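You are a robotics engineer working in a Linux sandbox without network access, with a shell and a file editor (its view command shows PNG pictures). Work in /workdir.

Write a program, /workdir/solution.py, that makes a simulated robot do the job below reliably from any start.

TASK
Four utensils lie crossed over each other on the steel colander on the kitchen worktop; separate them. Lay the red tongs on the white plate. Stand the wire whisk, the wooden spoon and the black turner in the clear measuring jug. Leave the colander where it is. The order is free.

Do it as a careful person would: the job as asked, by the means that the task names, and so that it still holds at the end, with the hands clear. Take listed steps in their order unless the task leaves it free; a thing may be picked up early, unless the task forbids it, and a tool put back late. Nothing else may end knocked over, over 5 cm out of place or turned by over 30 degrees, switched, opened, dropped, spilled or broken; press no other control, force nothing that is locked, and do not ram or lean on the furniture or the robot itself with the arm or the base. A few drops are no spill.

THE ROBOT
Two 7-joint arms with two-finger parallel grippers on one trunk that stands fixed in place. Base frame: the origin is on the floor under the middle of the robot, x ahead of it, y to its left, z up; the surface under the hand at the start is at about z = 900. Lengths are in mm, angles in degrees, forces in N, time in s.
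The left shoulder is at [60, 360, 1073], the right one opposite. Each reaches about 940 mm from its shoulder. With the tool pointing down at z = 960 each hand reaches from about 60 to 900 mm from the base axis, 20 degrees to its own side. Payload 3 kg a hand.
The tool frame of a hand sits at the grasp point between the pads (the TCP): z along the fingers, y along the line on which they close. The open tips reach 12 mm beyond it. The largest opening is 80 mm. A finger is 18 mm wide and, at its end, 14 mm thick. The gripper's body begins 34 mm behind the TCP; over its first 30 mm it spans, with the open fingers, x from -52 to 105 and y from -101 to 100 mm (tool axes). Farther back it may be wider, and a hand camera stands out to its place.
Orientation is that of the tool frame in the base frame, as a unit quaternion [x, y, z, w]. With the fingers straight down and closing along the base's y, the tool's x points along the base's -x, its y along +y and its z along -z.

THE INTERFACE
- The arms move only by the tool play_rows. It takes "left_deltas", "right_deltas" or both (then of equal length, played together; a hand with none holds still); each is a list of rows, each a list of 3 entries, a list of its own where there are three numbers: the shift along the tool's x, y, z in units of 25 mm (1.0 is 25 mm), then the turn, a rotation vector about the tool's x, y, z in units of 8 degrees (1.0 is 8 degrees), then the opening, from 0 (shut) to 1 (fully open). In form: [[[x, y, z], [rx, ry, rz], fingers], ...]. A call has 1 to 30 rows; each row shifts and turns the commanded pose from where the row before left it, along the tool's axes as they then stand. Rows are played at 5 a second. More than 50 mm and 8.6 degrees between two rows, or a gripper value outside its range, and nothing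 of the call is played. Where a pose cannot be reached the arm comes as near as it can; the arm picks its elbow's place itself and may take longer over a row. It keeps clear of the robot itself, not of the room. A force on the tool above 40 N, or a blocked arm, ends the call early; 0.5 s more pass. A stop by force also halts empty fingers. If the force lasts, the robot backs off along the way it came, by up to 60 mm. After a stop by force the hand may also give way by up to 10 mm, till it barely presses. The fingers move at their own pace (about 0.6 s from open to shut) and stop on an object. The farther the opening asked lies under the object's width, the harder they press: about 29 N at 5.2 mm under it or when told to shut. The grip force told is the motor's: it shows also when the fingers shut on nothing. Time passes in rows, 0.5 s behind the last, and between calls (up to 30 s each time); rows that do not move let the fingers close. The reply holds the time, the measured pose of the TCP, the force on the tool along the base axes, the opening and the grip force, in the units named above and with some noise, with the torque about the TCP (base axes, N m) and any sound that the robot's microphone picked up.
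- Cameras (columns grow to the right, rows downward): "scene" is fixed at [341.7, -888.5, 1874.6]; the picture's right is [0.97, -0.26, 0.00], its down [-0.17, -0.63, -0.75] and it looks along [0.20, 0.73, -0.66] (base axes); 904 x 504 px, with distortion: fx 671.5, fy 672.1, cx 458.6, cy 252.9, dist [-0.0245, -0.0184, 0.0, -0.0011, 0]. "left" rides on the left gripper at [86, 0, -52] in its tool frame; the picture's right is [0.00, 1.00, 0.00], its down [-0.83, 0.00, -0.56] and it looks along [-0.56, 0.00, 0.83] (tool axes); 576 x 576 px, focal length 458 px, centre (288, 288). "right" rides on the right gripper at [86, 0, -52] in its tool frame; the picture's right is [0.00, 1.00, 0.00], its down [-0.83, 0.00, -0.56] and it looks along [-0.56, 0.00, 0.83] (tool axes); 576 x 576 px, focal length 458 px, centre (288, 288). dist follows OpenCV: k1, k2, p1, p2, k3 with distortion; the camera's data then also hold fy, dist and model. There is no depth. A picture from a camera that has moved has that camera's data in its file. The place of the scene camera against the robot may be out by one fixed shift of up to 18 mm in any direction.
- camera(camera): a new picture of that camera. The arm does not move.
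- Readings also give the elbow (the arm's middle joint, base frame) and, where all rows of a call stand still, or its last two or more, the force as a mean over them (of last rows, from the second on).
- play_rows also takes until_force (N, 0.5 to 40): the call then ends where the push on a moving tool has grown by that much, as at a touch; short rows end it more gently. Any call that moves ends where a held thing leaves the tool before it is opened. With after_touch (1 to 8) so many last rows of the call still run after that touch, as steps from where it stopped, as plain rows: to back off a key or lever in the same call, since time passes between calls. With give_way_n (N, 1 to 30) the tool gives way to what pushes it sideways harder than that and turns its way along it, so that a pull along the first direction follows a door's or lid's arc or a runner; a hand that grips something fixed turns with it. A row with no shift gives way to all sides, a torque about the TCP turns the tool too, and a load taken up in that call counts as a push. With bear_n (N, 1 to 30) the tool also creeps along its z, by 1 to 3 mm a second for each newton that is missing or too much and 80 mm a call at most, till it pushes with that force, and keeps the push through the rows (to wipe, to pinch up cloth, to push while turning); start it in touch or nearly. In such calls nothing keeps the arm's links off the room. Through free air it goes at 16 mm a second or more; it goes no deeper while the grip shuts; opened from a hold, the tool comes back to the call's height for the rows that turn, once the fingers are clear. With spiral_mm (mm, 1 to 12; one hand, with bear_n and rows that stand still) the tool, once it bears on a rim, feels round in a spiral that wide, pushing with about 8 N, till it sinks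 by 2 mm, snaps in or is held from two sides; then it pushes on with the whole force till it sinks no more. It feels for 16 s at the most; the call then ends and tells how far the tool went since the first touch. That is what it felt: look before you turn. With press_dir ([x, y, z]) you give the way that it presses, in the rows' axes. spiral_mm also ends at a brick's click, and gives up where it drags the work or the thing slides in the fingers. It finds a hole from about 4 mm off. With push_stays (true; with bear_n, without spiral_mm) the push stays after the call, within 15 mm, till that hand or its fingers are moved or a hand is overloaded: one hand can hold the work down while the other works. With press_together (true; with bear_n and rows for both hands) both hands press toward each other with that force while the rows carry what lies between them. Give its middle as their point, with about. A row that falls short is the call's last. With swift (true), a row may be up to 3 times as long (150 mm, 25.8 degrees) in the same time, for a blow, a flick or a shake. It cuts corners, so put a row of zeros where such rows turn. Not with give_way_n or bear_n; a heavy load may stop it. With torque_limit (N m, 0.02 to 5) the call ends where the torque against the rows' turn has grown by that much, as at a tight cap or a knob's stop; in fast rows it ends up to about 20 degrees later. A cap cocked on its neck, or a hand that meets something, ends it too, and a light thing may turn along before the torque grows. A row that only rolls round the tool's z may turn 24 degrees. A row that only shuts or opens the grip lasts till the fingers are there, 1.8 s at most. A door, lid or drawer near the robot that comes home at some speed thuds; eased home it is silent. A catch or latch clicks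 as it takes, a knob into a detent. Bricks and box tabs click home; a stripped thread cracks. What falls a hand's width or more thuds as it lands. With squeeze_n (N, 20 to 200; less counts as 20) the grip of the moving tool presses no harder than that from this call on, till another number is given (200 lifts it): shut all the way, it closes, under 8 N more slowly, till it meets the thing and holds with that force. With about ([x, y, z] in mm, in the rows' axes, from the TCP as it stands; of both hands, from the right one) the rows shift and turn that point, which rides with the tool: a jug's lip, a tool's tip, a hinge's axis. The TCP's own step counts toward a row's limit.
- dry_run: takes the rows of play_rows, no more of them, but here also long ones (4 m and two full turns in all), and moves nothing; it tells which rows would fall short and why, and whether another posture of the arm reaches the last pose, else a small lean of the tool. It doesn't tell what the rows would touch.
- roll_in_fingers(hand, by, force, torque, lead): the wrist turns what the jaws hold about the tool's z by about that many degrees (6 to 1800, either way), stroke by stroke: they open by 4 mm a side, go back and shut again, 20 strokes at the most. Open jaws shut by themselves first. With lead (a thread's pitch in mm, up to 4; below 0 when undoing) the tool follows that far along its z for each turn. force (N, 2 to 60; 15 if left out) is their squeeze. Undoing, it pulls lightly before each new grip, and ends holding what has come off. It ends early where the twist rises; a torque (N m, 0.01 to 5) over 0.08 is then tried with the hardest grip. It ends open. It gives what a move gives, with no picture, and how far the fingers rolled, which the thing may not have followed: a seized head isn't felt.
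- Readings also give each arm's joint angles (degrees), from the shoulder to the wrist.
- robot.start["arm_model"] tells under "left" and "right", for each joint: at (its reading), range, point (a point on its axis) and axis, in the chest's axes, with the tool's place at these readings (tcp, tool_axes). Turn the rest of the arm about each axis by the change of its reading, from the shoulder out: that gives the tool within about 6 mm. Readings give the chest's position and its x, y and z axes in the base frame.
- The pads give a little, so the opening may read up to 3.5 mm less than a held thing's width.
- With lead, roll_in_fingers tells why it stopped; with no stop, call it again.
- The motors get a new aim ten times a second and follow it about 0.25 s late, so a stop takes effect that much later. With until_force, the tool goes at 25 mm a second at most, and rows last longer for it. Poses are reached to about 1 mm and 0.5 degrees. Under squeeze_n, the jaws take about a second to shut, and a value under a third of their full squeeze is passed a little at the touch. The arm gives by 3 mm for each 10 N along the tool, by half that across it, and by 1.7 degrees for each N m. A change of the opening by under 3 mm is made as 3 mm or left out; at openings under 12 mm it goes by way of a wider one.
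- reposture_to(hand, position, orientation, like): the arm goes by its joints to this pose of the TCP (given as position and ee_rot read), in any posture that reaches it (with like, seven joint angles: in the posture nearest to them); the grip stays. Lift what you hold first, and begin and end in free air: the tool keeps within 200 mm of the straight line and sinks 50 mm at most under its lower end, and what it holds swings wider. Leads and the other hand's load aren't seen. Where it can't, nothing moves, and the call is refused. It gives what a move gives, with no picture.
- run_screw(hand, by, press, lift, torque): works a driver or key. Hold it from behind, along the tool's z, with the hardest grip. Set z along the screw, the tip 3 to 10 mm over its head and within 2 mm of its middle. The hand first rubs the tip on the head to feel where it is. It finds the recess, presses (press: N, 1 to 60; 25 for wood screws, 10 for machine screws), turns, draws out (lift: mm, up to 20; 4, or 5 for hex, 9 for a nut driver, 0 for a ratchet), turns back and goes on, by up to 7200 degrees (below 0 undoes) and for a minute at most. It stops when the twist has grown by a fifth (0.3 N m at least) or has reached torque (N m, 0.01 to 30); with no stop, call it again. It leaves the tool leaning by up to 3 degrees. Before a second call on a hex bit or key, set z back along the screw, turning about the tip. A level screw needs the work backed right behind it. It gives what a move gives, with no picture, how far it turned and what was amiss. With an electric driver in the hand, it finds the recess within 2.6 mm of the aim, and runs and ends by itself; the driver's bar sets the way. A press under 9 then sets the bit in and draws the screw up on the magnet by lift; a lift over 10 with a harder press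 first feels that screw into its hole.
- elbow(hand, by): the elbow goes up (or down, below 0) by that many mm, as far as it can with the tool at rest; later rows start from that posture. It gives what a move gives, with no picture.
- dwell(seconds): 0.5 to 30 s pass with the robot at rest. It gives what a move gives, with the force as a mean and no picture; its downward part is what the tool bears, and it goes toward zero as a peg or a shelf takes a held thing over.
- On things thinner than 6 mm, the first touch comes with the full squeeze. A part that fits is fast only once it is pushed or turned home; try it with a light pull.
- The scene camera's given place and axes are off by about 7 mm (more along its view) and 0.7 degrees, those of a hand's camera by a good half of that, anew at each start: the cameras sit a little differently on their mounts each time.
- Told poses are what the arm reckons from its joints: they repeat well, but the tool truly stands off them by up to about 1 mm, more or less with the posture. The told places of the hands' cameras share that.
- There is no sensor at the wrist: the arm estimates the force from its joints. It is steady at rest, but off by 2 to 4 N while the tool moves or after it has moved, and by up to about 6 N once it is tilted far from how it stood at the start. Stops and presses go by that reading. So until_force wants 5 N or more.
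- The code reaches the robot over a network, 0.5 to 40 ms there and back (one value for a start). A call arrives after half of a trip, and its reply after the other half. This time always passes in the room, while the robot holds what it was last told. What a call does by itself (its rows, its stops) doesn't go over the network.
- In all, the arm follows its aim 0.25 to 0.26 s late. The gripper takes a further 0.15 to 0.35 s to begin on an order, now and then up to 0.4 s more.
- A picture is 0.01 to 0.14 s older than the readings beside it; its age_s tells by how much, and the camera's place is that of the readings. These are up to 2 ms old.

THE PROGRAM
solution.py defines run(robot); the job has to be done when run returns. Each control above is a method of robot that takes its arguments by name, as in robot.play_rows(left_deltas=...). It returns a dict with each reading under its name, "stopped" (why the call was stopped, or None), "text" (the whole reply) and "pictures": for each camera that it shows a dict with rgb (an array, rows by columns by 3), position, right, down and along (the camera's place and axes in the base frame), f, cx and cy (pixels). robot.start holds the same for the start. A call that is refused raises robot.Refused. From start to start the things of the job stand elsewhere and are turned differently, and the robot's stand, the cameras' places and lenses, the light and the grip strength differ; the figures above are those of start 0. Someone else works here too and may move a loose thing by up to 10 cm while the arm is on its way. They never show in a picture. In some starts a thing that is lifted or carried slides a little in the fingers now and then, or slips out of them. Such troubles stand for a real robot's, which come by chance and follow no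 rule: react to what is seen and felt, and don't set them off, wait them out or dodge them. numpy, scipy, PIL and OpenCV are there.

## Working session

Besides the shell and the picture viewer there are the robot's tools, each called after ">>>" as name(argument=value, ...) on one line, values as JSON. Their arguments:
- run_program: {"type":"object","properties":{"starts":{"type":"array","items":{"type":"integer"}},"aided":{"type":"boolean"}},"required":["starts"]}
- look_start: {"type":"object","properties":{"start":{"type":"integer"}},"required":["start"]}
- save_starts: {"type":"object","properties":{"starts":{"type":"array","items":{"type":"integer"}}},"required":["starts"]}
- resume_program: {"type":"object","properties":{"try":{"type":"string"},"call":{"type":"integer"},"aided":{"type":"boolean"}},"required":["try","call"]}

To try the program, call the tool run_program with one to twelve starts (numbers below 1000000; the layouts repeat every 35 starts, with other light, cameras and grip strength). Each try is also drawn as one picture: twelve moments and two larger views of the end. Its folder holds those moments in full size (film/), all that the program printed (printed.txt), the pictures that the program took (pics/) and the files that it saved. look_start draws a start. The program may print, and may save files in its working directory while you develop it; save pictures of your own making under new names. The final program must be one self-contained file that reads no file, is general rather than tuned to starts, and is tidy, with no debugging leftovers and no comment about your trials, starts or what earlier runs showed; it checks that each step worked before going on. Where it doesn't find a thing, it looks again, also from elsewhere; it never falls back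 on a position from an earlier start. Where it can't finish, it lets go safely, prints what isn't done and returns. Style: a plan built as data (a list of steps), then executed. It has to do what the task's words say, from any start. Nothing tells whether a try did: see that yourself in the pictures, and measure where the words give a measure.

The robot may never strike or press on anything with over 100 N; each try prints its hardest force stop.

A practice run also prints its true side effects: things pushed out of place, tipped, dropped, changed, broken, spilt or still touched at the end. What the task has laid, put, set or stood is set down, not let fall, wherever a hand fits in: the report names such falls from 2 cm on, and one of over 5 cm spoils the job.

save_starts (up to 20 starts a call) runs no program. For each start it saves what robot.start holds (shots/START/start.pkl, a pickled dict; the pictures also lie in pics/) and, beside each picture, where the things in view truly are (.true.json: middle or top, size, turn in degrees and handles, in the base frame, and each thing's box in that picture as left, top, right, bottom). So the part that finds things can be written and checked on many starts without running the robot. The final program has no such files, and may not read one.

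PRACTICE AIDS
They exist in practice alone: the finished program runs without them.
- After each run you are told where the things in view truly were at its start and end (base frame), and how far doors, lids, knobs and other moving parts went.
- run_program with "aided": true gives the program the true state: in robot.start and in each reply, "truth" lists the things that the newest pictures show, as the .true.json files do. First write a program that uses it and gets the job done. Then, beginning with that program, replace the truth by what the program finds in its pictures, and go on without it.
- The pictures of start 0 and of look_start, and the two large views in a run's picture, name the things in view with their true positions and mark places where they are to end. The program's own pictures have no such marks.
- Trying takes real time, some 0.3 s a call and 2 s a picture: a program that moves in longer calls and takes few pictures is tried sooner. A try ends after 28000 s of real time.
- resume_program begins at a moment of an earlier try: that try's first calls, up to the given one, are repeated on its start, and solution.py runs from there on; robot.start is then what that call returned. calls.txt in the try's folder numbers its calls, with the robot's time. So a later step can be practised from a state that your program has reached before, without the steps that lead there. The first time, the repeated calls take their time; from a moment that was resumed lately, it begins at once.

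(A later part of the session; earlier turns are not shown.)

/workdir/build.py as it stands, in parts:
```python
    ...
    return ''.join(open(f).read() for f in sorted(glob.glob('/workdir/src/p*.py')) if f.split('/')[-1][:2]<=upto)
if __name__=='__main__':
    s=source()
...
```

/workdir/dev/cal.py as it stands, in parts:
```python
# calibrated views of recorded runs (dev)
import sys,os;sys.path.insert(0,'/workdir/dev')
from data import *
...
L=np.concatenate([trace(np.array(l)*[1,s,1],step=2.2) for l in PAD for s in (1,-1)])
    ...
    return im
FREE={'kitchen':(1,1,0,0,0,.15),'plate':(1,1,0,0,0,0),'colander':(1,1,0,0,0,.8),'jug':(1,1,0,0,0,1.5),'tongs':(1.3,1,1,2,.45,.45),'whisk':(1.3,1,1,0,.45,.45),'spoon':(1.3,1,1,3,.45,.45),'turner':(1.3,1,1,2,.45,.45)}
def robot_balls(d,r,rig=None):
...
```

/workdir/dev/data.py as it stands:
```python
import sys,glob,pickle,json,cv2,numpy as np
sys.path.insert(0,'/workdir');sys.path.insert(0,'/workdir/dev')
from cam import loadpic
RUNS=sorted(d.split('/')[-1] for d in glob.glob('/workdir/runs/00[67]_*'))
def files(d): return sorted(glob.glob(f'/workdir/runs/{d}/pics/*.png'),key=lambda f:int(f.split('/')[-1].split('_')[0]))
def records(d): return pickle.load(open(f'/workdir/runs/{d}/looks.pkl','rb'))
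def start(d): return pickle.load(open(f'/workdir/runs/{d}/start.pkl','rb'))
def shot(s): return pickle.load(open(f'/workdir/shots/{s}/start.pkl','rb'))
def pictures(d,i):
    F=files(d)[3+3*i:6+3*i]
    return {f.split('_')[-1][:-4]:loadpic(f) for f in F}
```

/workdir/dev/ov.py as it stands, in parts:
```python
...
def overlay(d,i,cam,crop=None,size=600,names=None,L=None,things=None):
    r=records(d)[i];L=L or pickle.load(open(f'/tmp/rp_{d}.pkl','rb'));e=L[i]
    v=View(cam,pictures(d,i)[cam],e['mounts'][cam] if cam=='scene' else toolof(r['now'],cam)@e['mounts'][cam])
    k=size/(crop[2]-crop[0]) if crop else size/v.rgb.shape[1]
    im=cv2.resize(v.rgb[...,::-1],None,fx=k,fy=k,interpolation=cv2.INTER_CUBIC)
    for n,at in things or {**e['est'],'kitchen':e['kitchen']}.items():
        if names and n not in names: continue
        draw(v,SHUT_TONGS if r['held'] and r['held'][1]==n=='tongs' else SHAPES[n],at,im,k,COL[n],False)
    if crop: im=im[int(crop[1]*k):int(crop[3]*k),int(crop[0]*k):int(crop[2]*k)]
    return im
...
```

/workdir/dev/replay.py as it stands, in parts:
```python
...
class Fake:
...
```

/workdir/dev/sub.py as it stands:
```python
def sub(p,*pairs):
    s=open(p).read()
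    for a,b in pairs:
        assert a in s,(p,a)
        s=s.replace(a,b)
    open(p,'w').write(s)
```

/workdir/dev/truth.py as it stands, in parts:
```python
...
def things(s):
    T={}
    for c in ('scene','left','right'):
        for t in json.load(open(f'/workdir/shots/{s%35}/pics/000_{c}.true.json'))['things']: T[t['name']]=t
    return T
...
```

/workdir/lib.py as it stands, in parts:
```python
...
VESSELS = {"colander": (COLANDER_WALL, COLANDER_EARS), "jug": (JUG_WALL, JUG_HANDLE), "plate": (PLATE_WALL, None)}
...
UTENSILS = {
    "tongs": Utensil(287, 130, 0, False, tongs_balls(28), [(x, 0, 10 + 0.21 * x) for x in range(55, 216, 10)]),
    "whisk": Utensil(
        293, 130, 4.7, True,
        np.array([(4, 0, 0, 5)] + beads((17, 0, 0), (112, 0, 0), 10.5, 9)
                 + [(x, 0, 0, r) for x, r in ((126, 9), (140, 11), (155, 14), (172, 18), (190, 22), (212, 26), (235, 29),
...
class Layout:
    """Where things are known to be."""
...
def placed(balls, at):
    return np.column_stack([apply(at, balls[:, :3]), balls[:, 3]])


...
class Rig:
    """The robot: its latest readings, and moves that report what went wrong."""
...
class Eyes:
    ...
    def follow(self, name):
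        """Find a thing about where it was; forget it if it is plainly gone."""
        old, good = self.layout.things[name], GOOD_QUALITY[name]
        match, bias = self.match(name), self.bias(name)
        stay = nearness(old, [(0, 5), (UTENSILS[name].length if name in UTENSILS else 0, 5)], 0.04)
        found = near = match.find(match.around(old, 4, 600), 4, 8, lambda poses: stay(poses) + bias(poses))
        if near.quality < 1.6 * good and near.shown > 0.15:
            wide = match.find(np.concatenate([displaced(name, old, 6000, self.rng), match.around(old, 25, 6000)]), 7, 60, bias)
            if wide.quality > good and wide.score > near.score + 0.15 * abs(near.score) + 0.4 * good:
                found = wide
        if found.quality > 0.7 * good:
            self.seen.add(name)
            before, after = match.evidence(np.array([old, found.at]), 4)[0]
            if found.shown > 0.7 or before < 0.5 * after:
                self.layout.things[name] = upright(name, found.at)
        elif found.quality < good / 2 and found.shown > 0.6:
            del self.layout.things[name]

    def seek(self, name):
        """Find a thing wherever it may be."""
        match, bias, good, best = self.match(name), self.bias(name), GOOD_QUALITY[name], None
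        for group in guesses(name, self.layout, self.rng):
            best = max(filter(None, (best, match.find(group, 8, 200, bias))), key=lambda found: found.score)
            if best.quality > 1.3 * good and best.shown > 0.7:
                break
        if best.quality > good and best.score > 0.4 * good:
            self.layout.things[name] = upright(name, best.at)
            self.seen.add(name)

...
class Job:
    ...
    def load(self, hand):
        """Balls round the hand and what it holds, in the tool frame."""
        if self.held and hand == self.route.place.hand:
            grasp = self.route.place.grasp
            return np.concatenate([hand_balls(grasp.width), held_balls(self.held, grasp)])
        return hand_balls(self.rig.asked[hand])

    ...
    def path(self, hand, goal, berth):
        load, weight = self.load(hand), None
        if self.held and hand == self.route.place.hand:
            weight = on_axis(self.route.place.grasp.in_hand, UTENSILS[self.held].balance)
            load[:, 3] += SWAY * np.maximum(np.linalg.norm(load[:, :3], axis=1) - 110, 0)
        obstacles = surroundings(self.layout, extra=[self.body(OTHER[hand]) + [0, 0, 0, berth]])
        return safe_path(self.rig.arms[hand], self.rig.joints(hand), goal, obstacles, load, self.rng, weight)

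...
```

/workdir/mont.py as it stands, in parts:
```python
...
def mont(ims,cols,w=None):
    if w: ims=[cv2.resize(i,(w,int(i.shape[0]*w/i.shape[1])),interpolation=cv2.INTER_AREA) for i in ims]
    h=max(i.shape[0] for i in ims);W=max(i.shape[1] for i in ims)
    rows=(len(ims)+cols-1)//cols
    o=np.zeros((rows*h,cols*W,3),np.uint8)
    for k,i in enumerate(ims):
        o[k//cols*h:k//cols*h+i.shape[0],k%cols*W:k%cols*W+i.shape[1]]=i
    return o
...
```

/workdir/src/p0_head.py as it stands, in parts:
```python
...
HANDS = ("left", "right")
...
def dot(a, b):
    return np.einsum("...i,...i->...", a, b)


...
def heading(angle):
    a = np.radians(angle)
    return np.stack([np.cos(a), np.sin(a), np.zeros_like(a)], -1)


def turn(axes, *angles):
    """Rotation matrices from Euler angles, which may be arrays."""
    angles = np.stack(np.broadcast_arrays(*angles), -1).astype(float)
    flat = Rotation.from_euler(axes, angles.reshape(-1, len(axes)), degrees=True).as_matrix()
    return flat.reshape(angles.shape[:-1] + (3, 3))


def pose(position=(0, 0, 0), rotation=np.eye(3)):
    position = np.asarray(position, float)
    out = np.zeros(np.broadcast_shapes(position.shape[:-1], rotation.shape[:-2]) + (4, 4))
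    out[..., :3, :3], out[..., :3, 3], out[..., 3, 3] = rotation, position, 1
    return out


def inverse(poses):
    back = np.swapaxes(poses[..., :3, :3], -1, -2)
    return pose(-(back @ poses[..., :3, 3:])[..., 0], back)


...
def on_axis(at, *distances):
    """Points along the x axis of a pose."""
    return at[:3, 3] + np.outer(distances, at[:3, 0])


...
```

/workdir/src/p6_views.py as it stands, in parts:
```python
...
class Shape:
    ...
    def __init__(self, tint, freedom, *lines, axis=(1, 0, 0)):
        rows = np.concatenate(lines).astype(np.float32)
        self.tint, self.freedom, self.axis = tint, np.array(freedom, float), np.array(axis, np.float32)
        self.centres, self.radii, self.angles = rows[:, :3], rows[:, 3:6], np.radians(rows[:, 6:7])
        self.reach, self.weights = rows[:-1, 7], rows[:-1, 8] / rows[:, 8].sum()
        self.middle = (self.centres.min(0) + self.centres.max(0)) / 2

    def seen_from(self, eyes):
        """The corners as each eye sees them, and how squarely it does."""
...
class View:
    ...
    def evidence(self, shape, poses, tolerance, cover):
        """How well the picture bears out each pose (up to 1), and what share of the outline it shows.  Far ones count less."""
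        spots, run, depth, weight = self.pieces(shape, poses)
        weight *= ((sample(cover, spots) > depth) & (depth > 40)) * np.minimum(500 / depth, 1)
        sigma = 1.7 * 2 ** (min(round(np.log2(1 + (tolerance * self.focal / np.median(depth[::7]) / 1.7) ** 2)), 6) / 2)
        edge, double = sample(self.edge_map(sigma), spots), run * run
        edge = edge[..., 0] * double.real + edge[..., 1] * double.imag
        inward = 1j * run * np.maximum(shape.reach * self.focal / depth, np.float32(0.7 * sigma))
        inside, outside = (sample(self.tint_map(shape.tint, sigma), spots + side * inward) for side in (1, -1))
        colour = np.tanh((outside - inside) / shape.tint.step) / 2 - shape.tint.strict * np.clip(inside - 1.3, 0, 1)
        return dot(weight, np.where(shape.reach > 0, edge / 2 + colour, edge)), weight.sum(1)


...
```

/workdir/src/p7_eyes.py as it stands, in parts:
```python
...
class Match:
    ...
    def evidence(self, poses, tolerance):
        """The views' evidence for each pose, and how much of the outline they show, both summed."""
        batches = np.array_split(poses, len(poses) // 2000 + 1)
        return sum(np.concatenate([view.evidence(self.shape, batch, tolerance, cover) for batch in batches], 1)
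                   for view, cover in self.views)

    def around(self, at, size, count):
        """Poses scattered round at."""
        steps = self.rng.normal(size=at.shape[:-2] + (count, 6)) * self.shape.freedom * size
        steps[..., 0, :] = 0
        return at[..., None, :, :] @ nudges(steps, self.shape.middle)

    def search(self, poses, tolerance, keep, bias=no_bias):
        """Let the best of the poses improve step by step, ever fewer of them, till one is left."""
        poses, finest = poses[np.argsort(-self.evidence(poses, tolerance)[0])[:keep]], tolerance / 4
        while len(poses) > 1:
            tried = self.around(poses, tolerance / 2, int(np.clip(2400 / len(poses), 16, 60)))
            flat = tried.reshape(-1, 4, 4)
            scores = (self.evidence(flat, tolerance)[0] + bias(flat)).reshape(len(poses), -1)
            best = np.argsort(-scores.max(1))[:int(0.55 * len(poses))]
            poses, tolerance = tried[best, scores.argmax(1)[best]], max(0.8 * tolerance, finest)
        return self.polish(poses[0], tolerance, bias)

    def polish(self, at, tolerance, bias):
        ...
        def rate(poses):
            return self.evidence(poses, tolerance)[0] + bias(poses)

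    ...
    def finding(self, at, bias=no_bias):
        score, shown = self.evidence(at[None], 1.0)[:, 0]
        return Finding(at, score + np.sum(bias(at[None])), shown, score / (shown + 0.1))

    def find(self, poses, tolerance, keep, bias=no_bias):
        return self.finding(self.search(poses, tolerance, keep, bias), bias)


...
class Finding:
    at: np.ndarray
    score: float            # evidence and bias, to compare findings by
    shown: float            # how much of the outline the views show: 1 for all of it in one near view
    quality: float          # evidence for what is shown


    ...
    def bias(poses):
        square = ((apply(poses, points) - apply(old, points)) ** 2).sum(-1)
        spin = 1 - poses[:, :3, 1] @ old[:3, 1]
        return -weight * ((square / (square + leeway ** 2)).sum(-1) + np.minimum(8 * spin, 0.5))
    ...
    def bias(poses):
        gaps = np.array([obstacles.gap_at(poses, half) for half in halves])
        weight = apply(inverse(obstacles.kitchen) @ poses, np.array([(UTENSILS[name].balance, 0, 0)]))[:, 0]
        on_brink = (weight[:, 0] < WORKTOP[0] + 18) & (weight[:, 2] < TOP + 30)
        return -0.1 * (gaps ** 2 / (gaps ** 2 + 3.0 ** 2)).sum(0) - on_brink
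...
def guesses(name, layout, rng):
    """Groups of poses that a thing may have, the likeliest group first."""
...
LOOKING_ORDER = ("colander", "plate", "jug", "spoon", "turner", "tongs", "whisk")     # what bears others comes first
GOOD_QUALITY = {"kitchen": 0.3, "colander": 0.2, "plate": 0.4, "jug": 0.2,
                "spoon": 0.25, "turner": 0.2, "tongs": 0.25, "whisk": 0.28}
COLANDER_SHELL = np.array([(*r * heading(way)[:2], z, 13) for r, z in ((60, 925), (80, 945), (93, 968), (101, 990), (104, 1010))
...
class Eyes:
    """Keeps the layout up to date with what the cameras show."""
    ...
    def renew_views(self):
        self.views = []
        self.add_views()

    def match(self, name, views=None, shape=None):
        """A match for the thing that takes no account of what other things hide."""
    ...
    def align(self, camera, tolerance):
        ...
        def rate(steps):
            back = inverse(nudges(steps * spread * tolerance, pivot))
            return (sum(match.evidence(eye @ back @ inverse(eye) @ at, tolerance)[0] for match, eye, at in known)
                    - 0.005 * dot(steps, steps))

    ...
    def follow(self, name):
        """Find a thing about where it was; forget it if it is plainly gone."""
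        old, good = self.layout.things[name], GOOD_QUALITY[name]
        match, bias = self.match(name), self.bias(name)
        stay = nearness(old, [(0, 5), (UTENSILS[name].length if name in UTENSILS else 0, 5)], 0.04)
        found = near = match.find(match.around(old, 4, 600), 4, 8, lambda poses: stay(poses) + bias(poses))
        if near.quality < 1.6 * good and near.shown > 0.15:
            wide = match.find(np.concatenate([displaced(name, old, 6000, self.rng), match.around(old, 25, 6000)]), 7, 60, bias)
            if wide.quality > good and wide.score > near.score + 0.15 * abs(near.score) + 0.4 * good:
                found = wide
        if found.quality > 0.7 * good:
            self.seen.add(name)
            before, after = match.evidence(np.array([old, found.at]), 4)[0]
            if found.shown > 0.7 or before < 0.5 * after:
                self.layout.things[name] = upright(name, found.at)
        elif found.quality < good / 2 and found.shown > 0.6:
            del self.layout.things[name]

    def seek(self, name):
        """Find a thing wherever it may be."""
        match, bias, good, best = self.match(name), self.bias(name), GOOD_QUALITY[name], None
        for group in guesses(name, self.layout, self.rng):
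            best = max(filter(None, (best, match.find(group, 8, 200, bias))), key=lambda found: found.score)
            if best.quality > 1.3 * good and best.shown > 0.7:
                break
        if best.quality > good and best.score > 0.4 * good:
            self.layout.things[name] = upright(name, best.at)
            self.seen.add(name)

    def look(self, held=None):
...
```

View /workdir/v/ov.png

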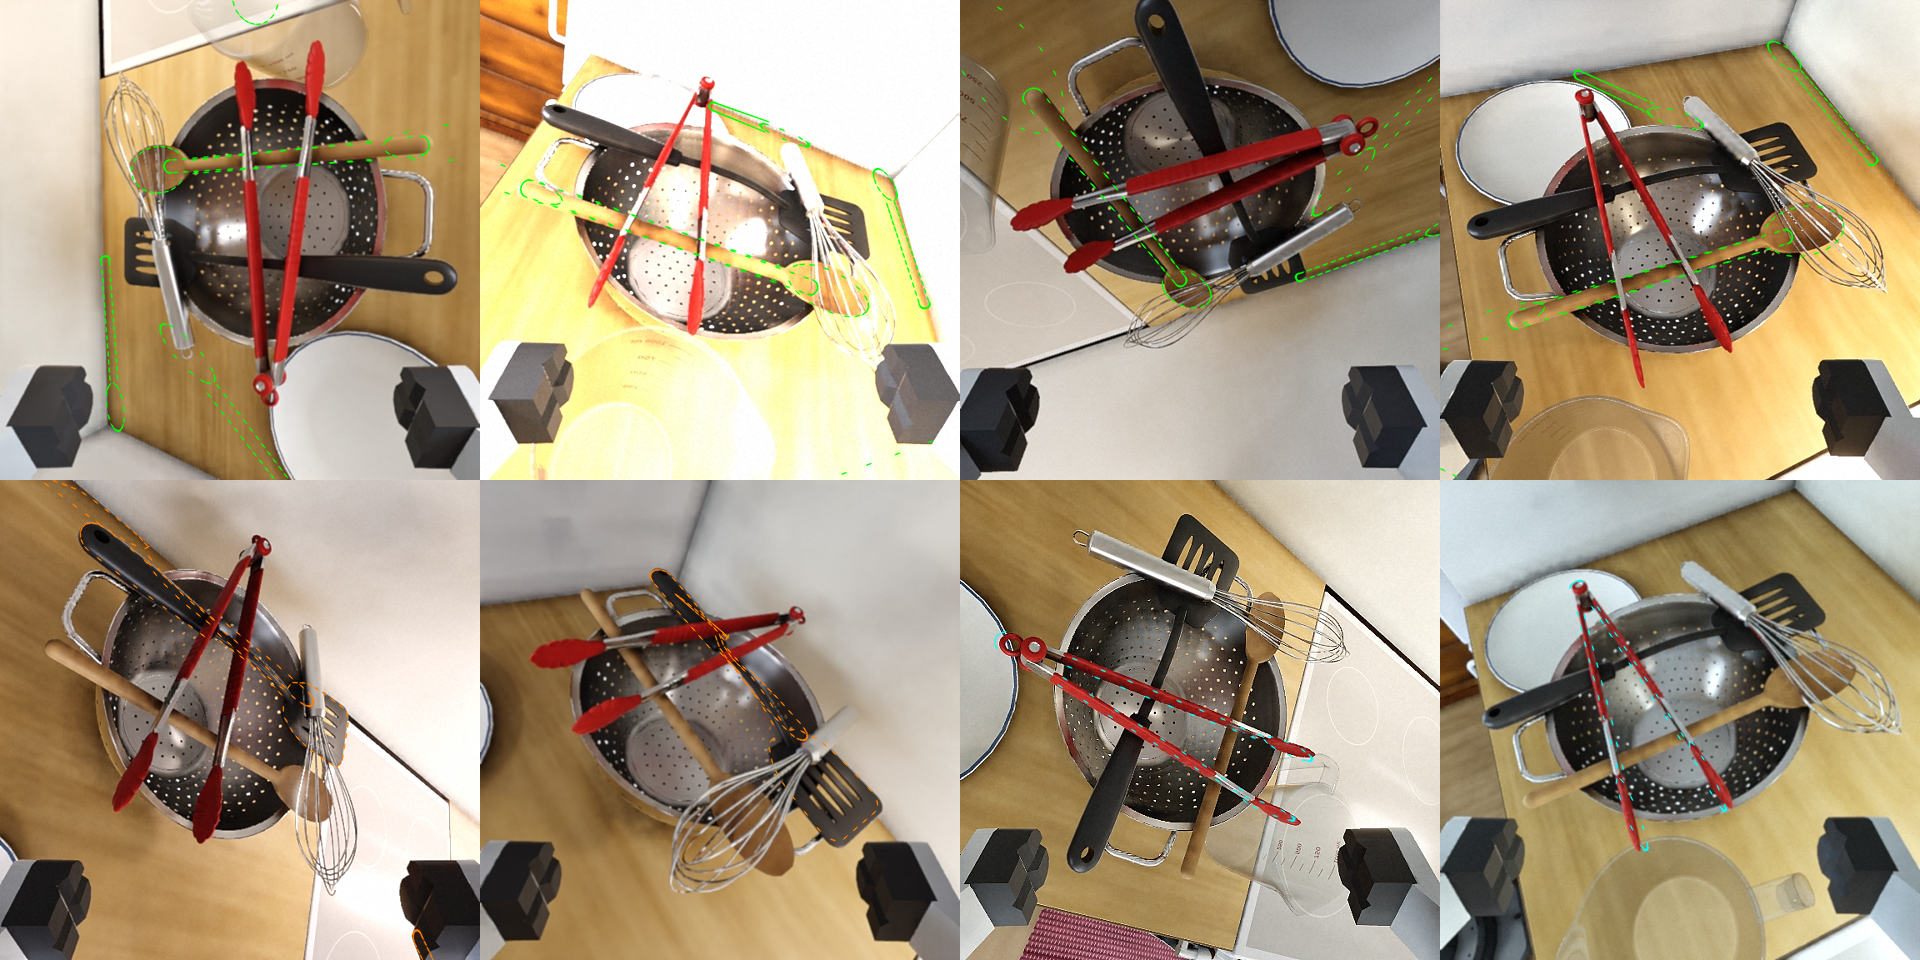

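```bash
cd /workdir && export OMP_NUM_THREADS=1 OPENBLAS_NUM_THREADS=1 && python3 - <<'E'
import sys;sys.path.insert(0,'dev')
from sub import sub
sub('src/p6_views.py',
("""        self.reach, self.weights = rows[:-1, 7], rows[:-1, 8] / rows[:, 8].sum()
""","""        self.reach, self.weights = rows[:-1, 7], rows[:-1, 8] / rows[:, 8].sum()
        side = np.where(self.radii.any(1), rows[:, 6], rows[:, 1] - rows[:, 1].mean())
        self.sides = np.column_stack([side[:-1] + side[1:] > 0, side[:-1] + side[1:] <= 0]).astype(np.float32)
"""),
('''        """How well the picture bears out each pose (up to 1), and what share of the outline it shows.  Far ones count less."""''',
'''        """For each pose and each side of the outline: how well the picture bears it out, and how much of it it shows.

        Both come to 1 at most for the two sides together; what is far away counts less.
        """'''),
("""        return dot(weight, np.where(shape.reach > 0, edge / 2 + colour, edge)), weight.sum(1)""",
"""        return np.array([weight * np.where(shape.reach > 0, edge / 2 + colour, edge), weight]) @ shape.sides"""))
sub('src/p7_eyes.py',
('''        """The views' evidence for each pose, and how much of the outline they show, both summed."""
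        batches = np.array_split(poses, len(poses) // 2000 + 1)
        return sum(np.concatenate([view.evidence(self.shape, batch, tolerance, cover) for batch in batches], 1)
                   for view, cover in self.views)
''','''        """The evidence of all views for each pose."""
        batches = np.array_split(poses, len(poses) // 1000 + 1)
        return sum(np.concatenate([view.evidence(self.shape, batch, tolerance, cover)[0] for batch in batches]).sum(1)
                   for view, cover in self.views)
'''),
("np.argsort(-self.evidence(poses, tolerance)[0])","np.argsort(-self.evidence(poses, tolerance))"),
("(self.evidence(flat, tolerance)[0] + bias(flat))","(self.evidence(flat, tolerance) + bias(flat))"),
("return self.evidence(poses, tolerance)[0] + bias(poses)","return self.evidence(poses, tolerance) + bias(poses)"),
("""        score, shown = self.evidence(at[None], 1.0)[:, 0]
        return Finding(at, score + np.sum(bias(at[None])), shown, score / (shown + 0.1))
""","""        score, shown = sum(view.evidence(self.shape, at[None], 1.0, cover)[:, 0] for view, cover in self.views)
        overall = score.sum() / (shown.sum() + 0.1)
        return Finding(at, score.sum() + np.sum(bias(at[None])), shown.sum(), ((score + 0.1 * overall) / (shown + 0.1)).min())
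"""),
("# evidence for what is shown","# evidence for what is shown, on the outline's weaker side"),
("@ at, tolerance)[0] for match","@ at, tolerance) for match"),
("match.evidence(np.array([old, found.at]), 4)[0]","match.evidence(np.array([old, found.at]), 4)"),
("""            if best.quality > 1.3 * good and best.shown > 0.7:
                break
""","""            if best.quality > 1.3 * good and best.shown > 0.7:
                break
        if name in UTENSILS:
            end_for_end = best.at @ pose((UTENSILS[name].length, 0, 0), turn("z", 180))
            best = max(best, match.find(match.around(end_for_end, 10, 2000), 6, 30, bias), key=lambda found: found.score)
"""),
("""GOOD_QUALITY = {"kitchen": 0.3, "colander": 0.2, "plate": 0.4, "jug": 0.2,
                "spoon": 0.25, "turner": 0.2, "tongs": 0.25, "whisk": 0.28}""","""GOOD_QUALITY = {"kitchen": 0.3, "colander": 0.15, "plate": 0.35, "jug": 0.16,
                "spoon": 0.16, "turner": 0.13, "tongs": 0.16, "whisk": 0.26}"""))
E
python3 build.py && cat > dev/falsepos.py <<'E'
# best false candidates when the true thing is masked
import sys;sys.path.insert(0,'/workdir/dev')
from cal import *
def one(d):
    R=records(d);L=pickle.load(open(f'/tmp/rp_{d}.pkl','rb'));rng=np.random.default_rng(hash(d)%1000);out=[]
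    from replay import Fake
    rob=Fake(d);rig=Rig(rob);lay=Layout(L[2]['kitchen']);eyes=Eyes(rig,lay);rig.mounts=L[2]['mounts']
    for i in [rng.choice([i for i,r in enumerate(R) if not r['held'] and i>2])]:
        r=R[i];rob.at(i);rig.now=r['now'];eyes.renew_views();lay.things=dict(r['truth'])
        for n in LOOKING_ORDER:
            at=lay.things[n];b=UTENSILS[n].balls+[0,0,0,9] if n in UTENSILS else np.array([(*rr*heading(w)[:2],z,25) for w in np.arange(0,360,10.) for rr,z in {'plate':[(112,922)],'jug':[(50,905),(52,940),(55,980),(58,1015),(60,1045)],'colander':[(117,1024)]}[n]])
            m=eyes.match(n)
            for k,(v,c) in enumerate(m.views): c[v.cover(placed(b,at))<v.cover(np.zeros((0,4)))]=0
            F=[m.find(g,8,200,eyes.bias(n)) for g in guesses(n,lay,eyes.rng)];out.append((d,i,n,F))
    return out
if __name__=='__main__':
    cv2.setNumThreads(1)
    from multiprocessing import Pool
    with Pool(2) as p: A=sum(p.map(one,RUNS,1),[])
    pickle.dump(A,open('/tmp/fp.pkl','wb'))
    for n in LOOKING_ORDER:
        F=sorted([(f.quality,f.score,f.shown,g,d[9:],i) for d,i,m,Fs in A if m==n for g,f in enumerate(Fs) if f.score>0.05])[::-1]
        print(n,' '.join(f'q{q*100:.0f}s{s*100:.0f}/{sh:.1f}g{g}@{d}.{i}' for q,s,sh,g,d,i in F[:9]))
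E
time python3 dev/falsepos.py
```

```text
colander q27s19/0.6g0@14.8 q24s28/1.0g0@36.17 q23s22/0.8g0@53.17 q18s17/0.7g0@57.6 q18s22/0.8g0@62.16 q15s19/0.8g0@37.19 q14s21/1.5g0@35.7 q13s14/1.0g0@34.17 q13s22/1.5g0@2.18
plate q30s26/0.7g0@62.16 q22s29/1.2g0@38.18 q22s22/0.9g0@50.8 q22s14/0.4g0@57.6 q20s19/0.9g0@14.8 q19s27/1.1g0@34.17 q15s17/0.8g0@37.19 q13s25/1.1g0@39.9 q11s30/1.6g0@53.17
jug q32s29/0.8g0@57.6 q26s27/0.9g0@53.17 q24s22/0.8g0@36.17 q22s22/0.9g0@37.19 q21s26/1.1g0@50.8 q20s34/1.5g0@2.18 q17s35/1.6g0@1.41 q16s27/1.6g0@62.16 q14s23/1.2g0@44.8
spoon q48s26/0.4g2@57.6 q34s59/1.8g3@35.7 q33s31/0.9g4@34.17 q30s37/1.1g4@53.17 q29s19/0.6g4@50.8 q29s18/0.4g4@62.16 q29s24/0.8g0@57.6 q28s19/0.5g0@14.8 q24s33/1.2g3@62.16
turner q56s14/0.2g4@2.18 q43s17/0.3g3@50.8 q42s11/0.5g4@36.17 q41s9/0.1g2@50.8 q37s11/0.2g3@36.17 q37s9/0.2g4@34.17 q34s7/0.1g2@44.8 q34s6/0.1g3@34.17 q34s11/0.2g2@34.17
tongs q53s9/0.1g2@1.41 q38s7/0.1g2@44.8 q37s5/0.1g2@34.17 q35s6/0.1g3@39.9 q31s9/0.2g2@50.8 q28s6/0.1g3@57.6 q26s6/0.1g3@37.19 q25s5/0.1g2@37.19 q16s6/0.2g3@34.17
whisk q34s8/0.2g2@44.8 q31s31/0.8g2@2.18 q30s29/1.0g2@14.8 q29s22/0.7g0@36.17 q28s21/0.6g2@62.16 q27s28/1.3g2@57.6 q26s44/1.9g0@53.17 q26s32/1.6g4@53.17 q24s27/0.9g2@36.17
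real	7m2.707s
user	13m32.523s
sys	0m11.375s
```

```bash
cd /workdir && export OMP_NUM_THREADS=1 OPENBLAS_NUM_THREADS=1 && cat > /tmp/w.py <<'E'
import sys;sys.path.insert(0,'/workdir/dev')
from ov import *
A=pickle.load(open('/tmp/fp.pkl','rb'));ims=[]
for n,s,g in (('spoon','35',3),('spoon','53',4),('spoon','62',3),('whisk','53',0),('whisk','2',2),('jug','2',0)):
    d,i,_,F=next(a for a in A if a[2]==n and a[0][9:]==s);L=pickle.load(open(f'/tmp/rp_{d}.pkl','rb'));L=[L[2]]*60
    ims+=[overlay(d,i,h,size=400,things=[(n,F[g].at)],L=L) for h in HANDS];print(n,s,on_axis(inverse(L[2]['kitchen'])@F[g].at,0,290).round().ravel())
cv2.imwrite('/workdir/v/ov.png',mont(ims,4))
E
python3 /tmp/w.py
```

```text
spoon 35 [-567. -313.  938. -573.  -24.  912.]
spoon 53 [-299. -250.  904. -399. -496. 1019.]
spoon 62 [-296. -425.  906. -297. -135.  910.]
whisk 53 [-243. -749. 1054. -260. -460. 1064.]
whisk 2 [-361.  -82.  928. -644.  -28.  951.]
jug 2 [-514. -345.    0. -782. -455.    0.]
```

View /workdir/v/ov.png

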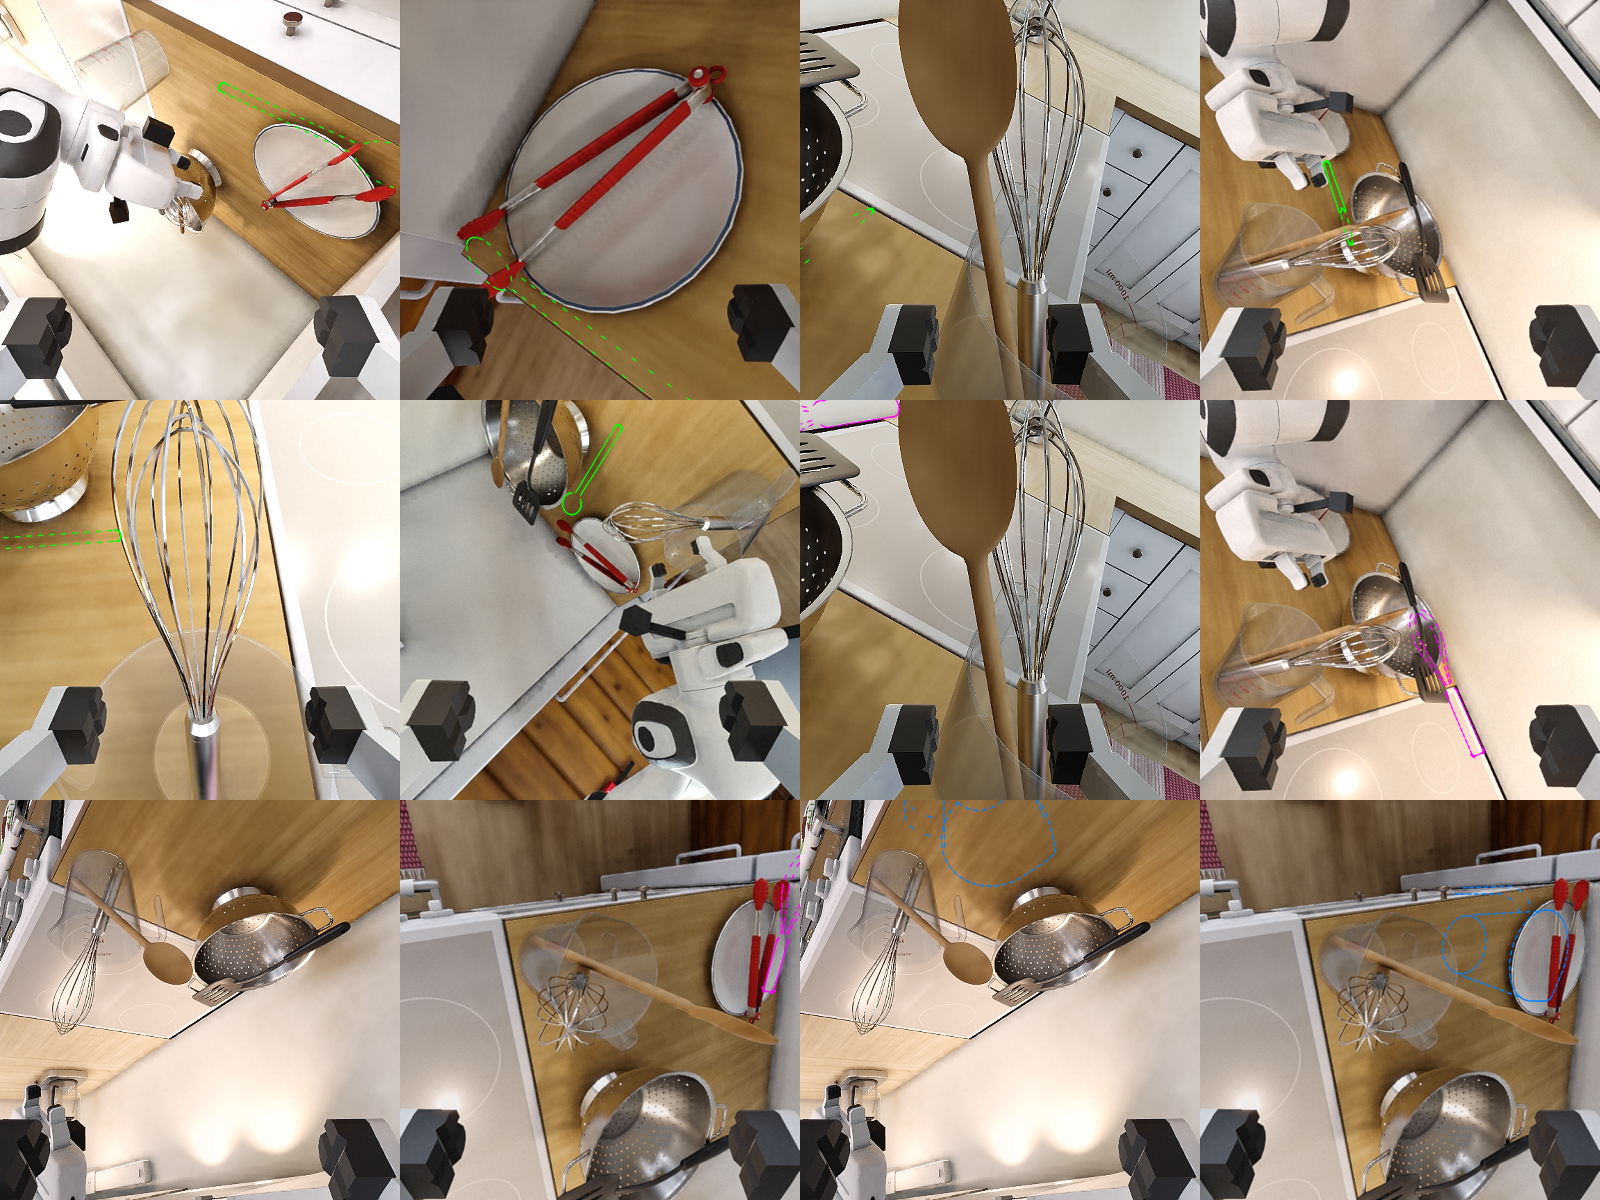

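```bash
cd /workdir && export OMP_NUM_THREADS=1 OPENBLAS_NUM_THREADS=1 && python3 - <<'E'
import sys;sys.path.insert(0,'dev')
from sub import sub
sub('src/p7_eyes.py',
("""on the outline's weaker side
""","""on the outline's weaker side

    @property
    def certainty(self):
        return min(self.quality, self.score / (self.shown + 0.5))
"""),
("if best.quality > 1.3 * good and best.shown > 0.7:","if best.certainty > 1.3 * good:"),
("if best.quality > good and best.score > 0.4 * good:","if best.certainty > good:"),
("if wide.quality > good and wide.score","if wide.certainty > good and wide.score"))
E
python3 build.py; cat > dev/summ.py <<'E'
import sys;sys.path.insert(0,'/workdir/dev')
from data import *
from lib import *
np.set_printoptions(precision=0,suppress=True,linewidth=200)
Ls={d:pickle.load(open(f'/tmp/rp_{d}.pkl','rb')) for d in RUNS}
print('time',{d[9:]:round(sum(e['t'] for e in L)) for d,L in Ls.items()})
for n in LOOKING_ORDER:
  for held in (False,True):
    rows=[(d,i,e) for d,L in Ls.items() for i,e in enumerate(L) if i>1 and (e['held']==n)==held]
    if not rows: continue
    E=np.array([np.abs(e['err'][n]) for d,i,e in rows if e['err'][n]]);Q=np.array([e['found'][n][0].quality for d,i,e in rows if n in e['found'] and e['found'][n][0].shown>.6])
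    print(n,'HELD' if held else '',len(rows),'err50/90/max',np.percentile(E,[50,90,100],axis=0).T.ravel(),'q 1/5/50',np.percentile(Q*100,[1,5,50]),'wide',sum(len(e['found'].get(n,[]))>1 for d,i,e in rows))
    lim={'whisk':(16,42),'tongs':(16,40 if held else 16)}.get(n,(7,10) if n in VESSELS else (12,12))
    bad=[f"{d[9:]}.{i}{e['step'][0]}:"+(f"{e['err'][n][0]:.0f},{e['err'][n][1]:.0f}" if e['err'][n] else 'NONE') for d,i,e in rows if not e['err'][n] or (np.abs(e['err'][n])>lim).any()]
    print('   ',len(bad),' '.join(bad[:40]))
E
nohup python3 dev/replay.py 99 > /tmp/replay.out 2>&1 &
```

```text
(no output)
```

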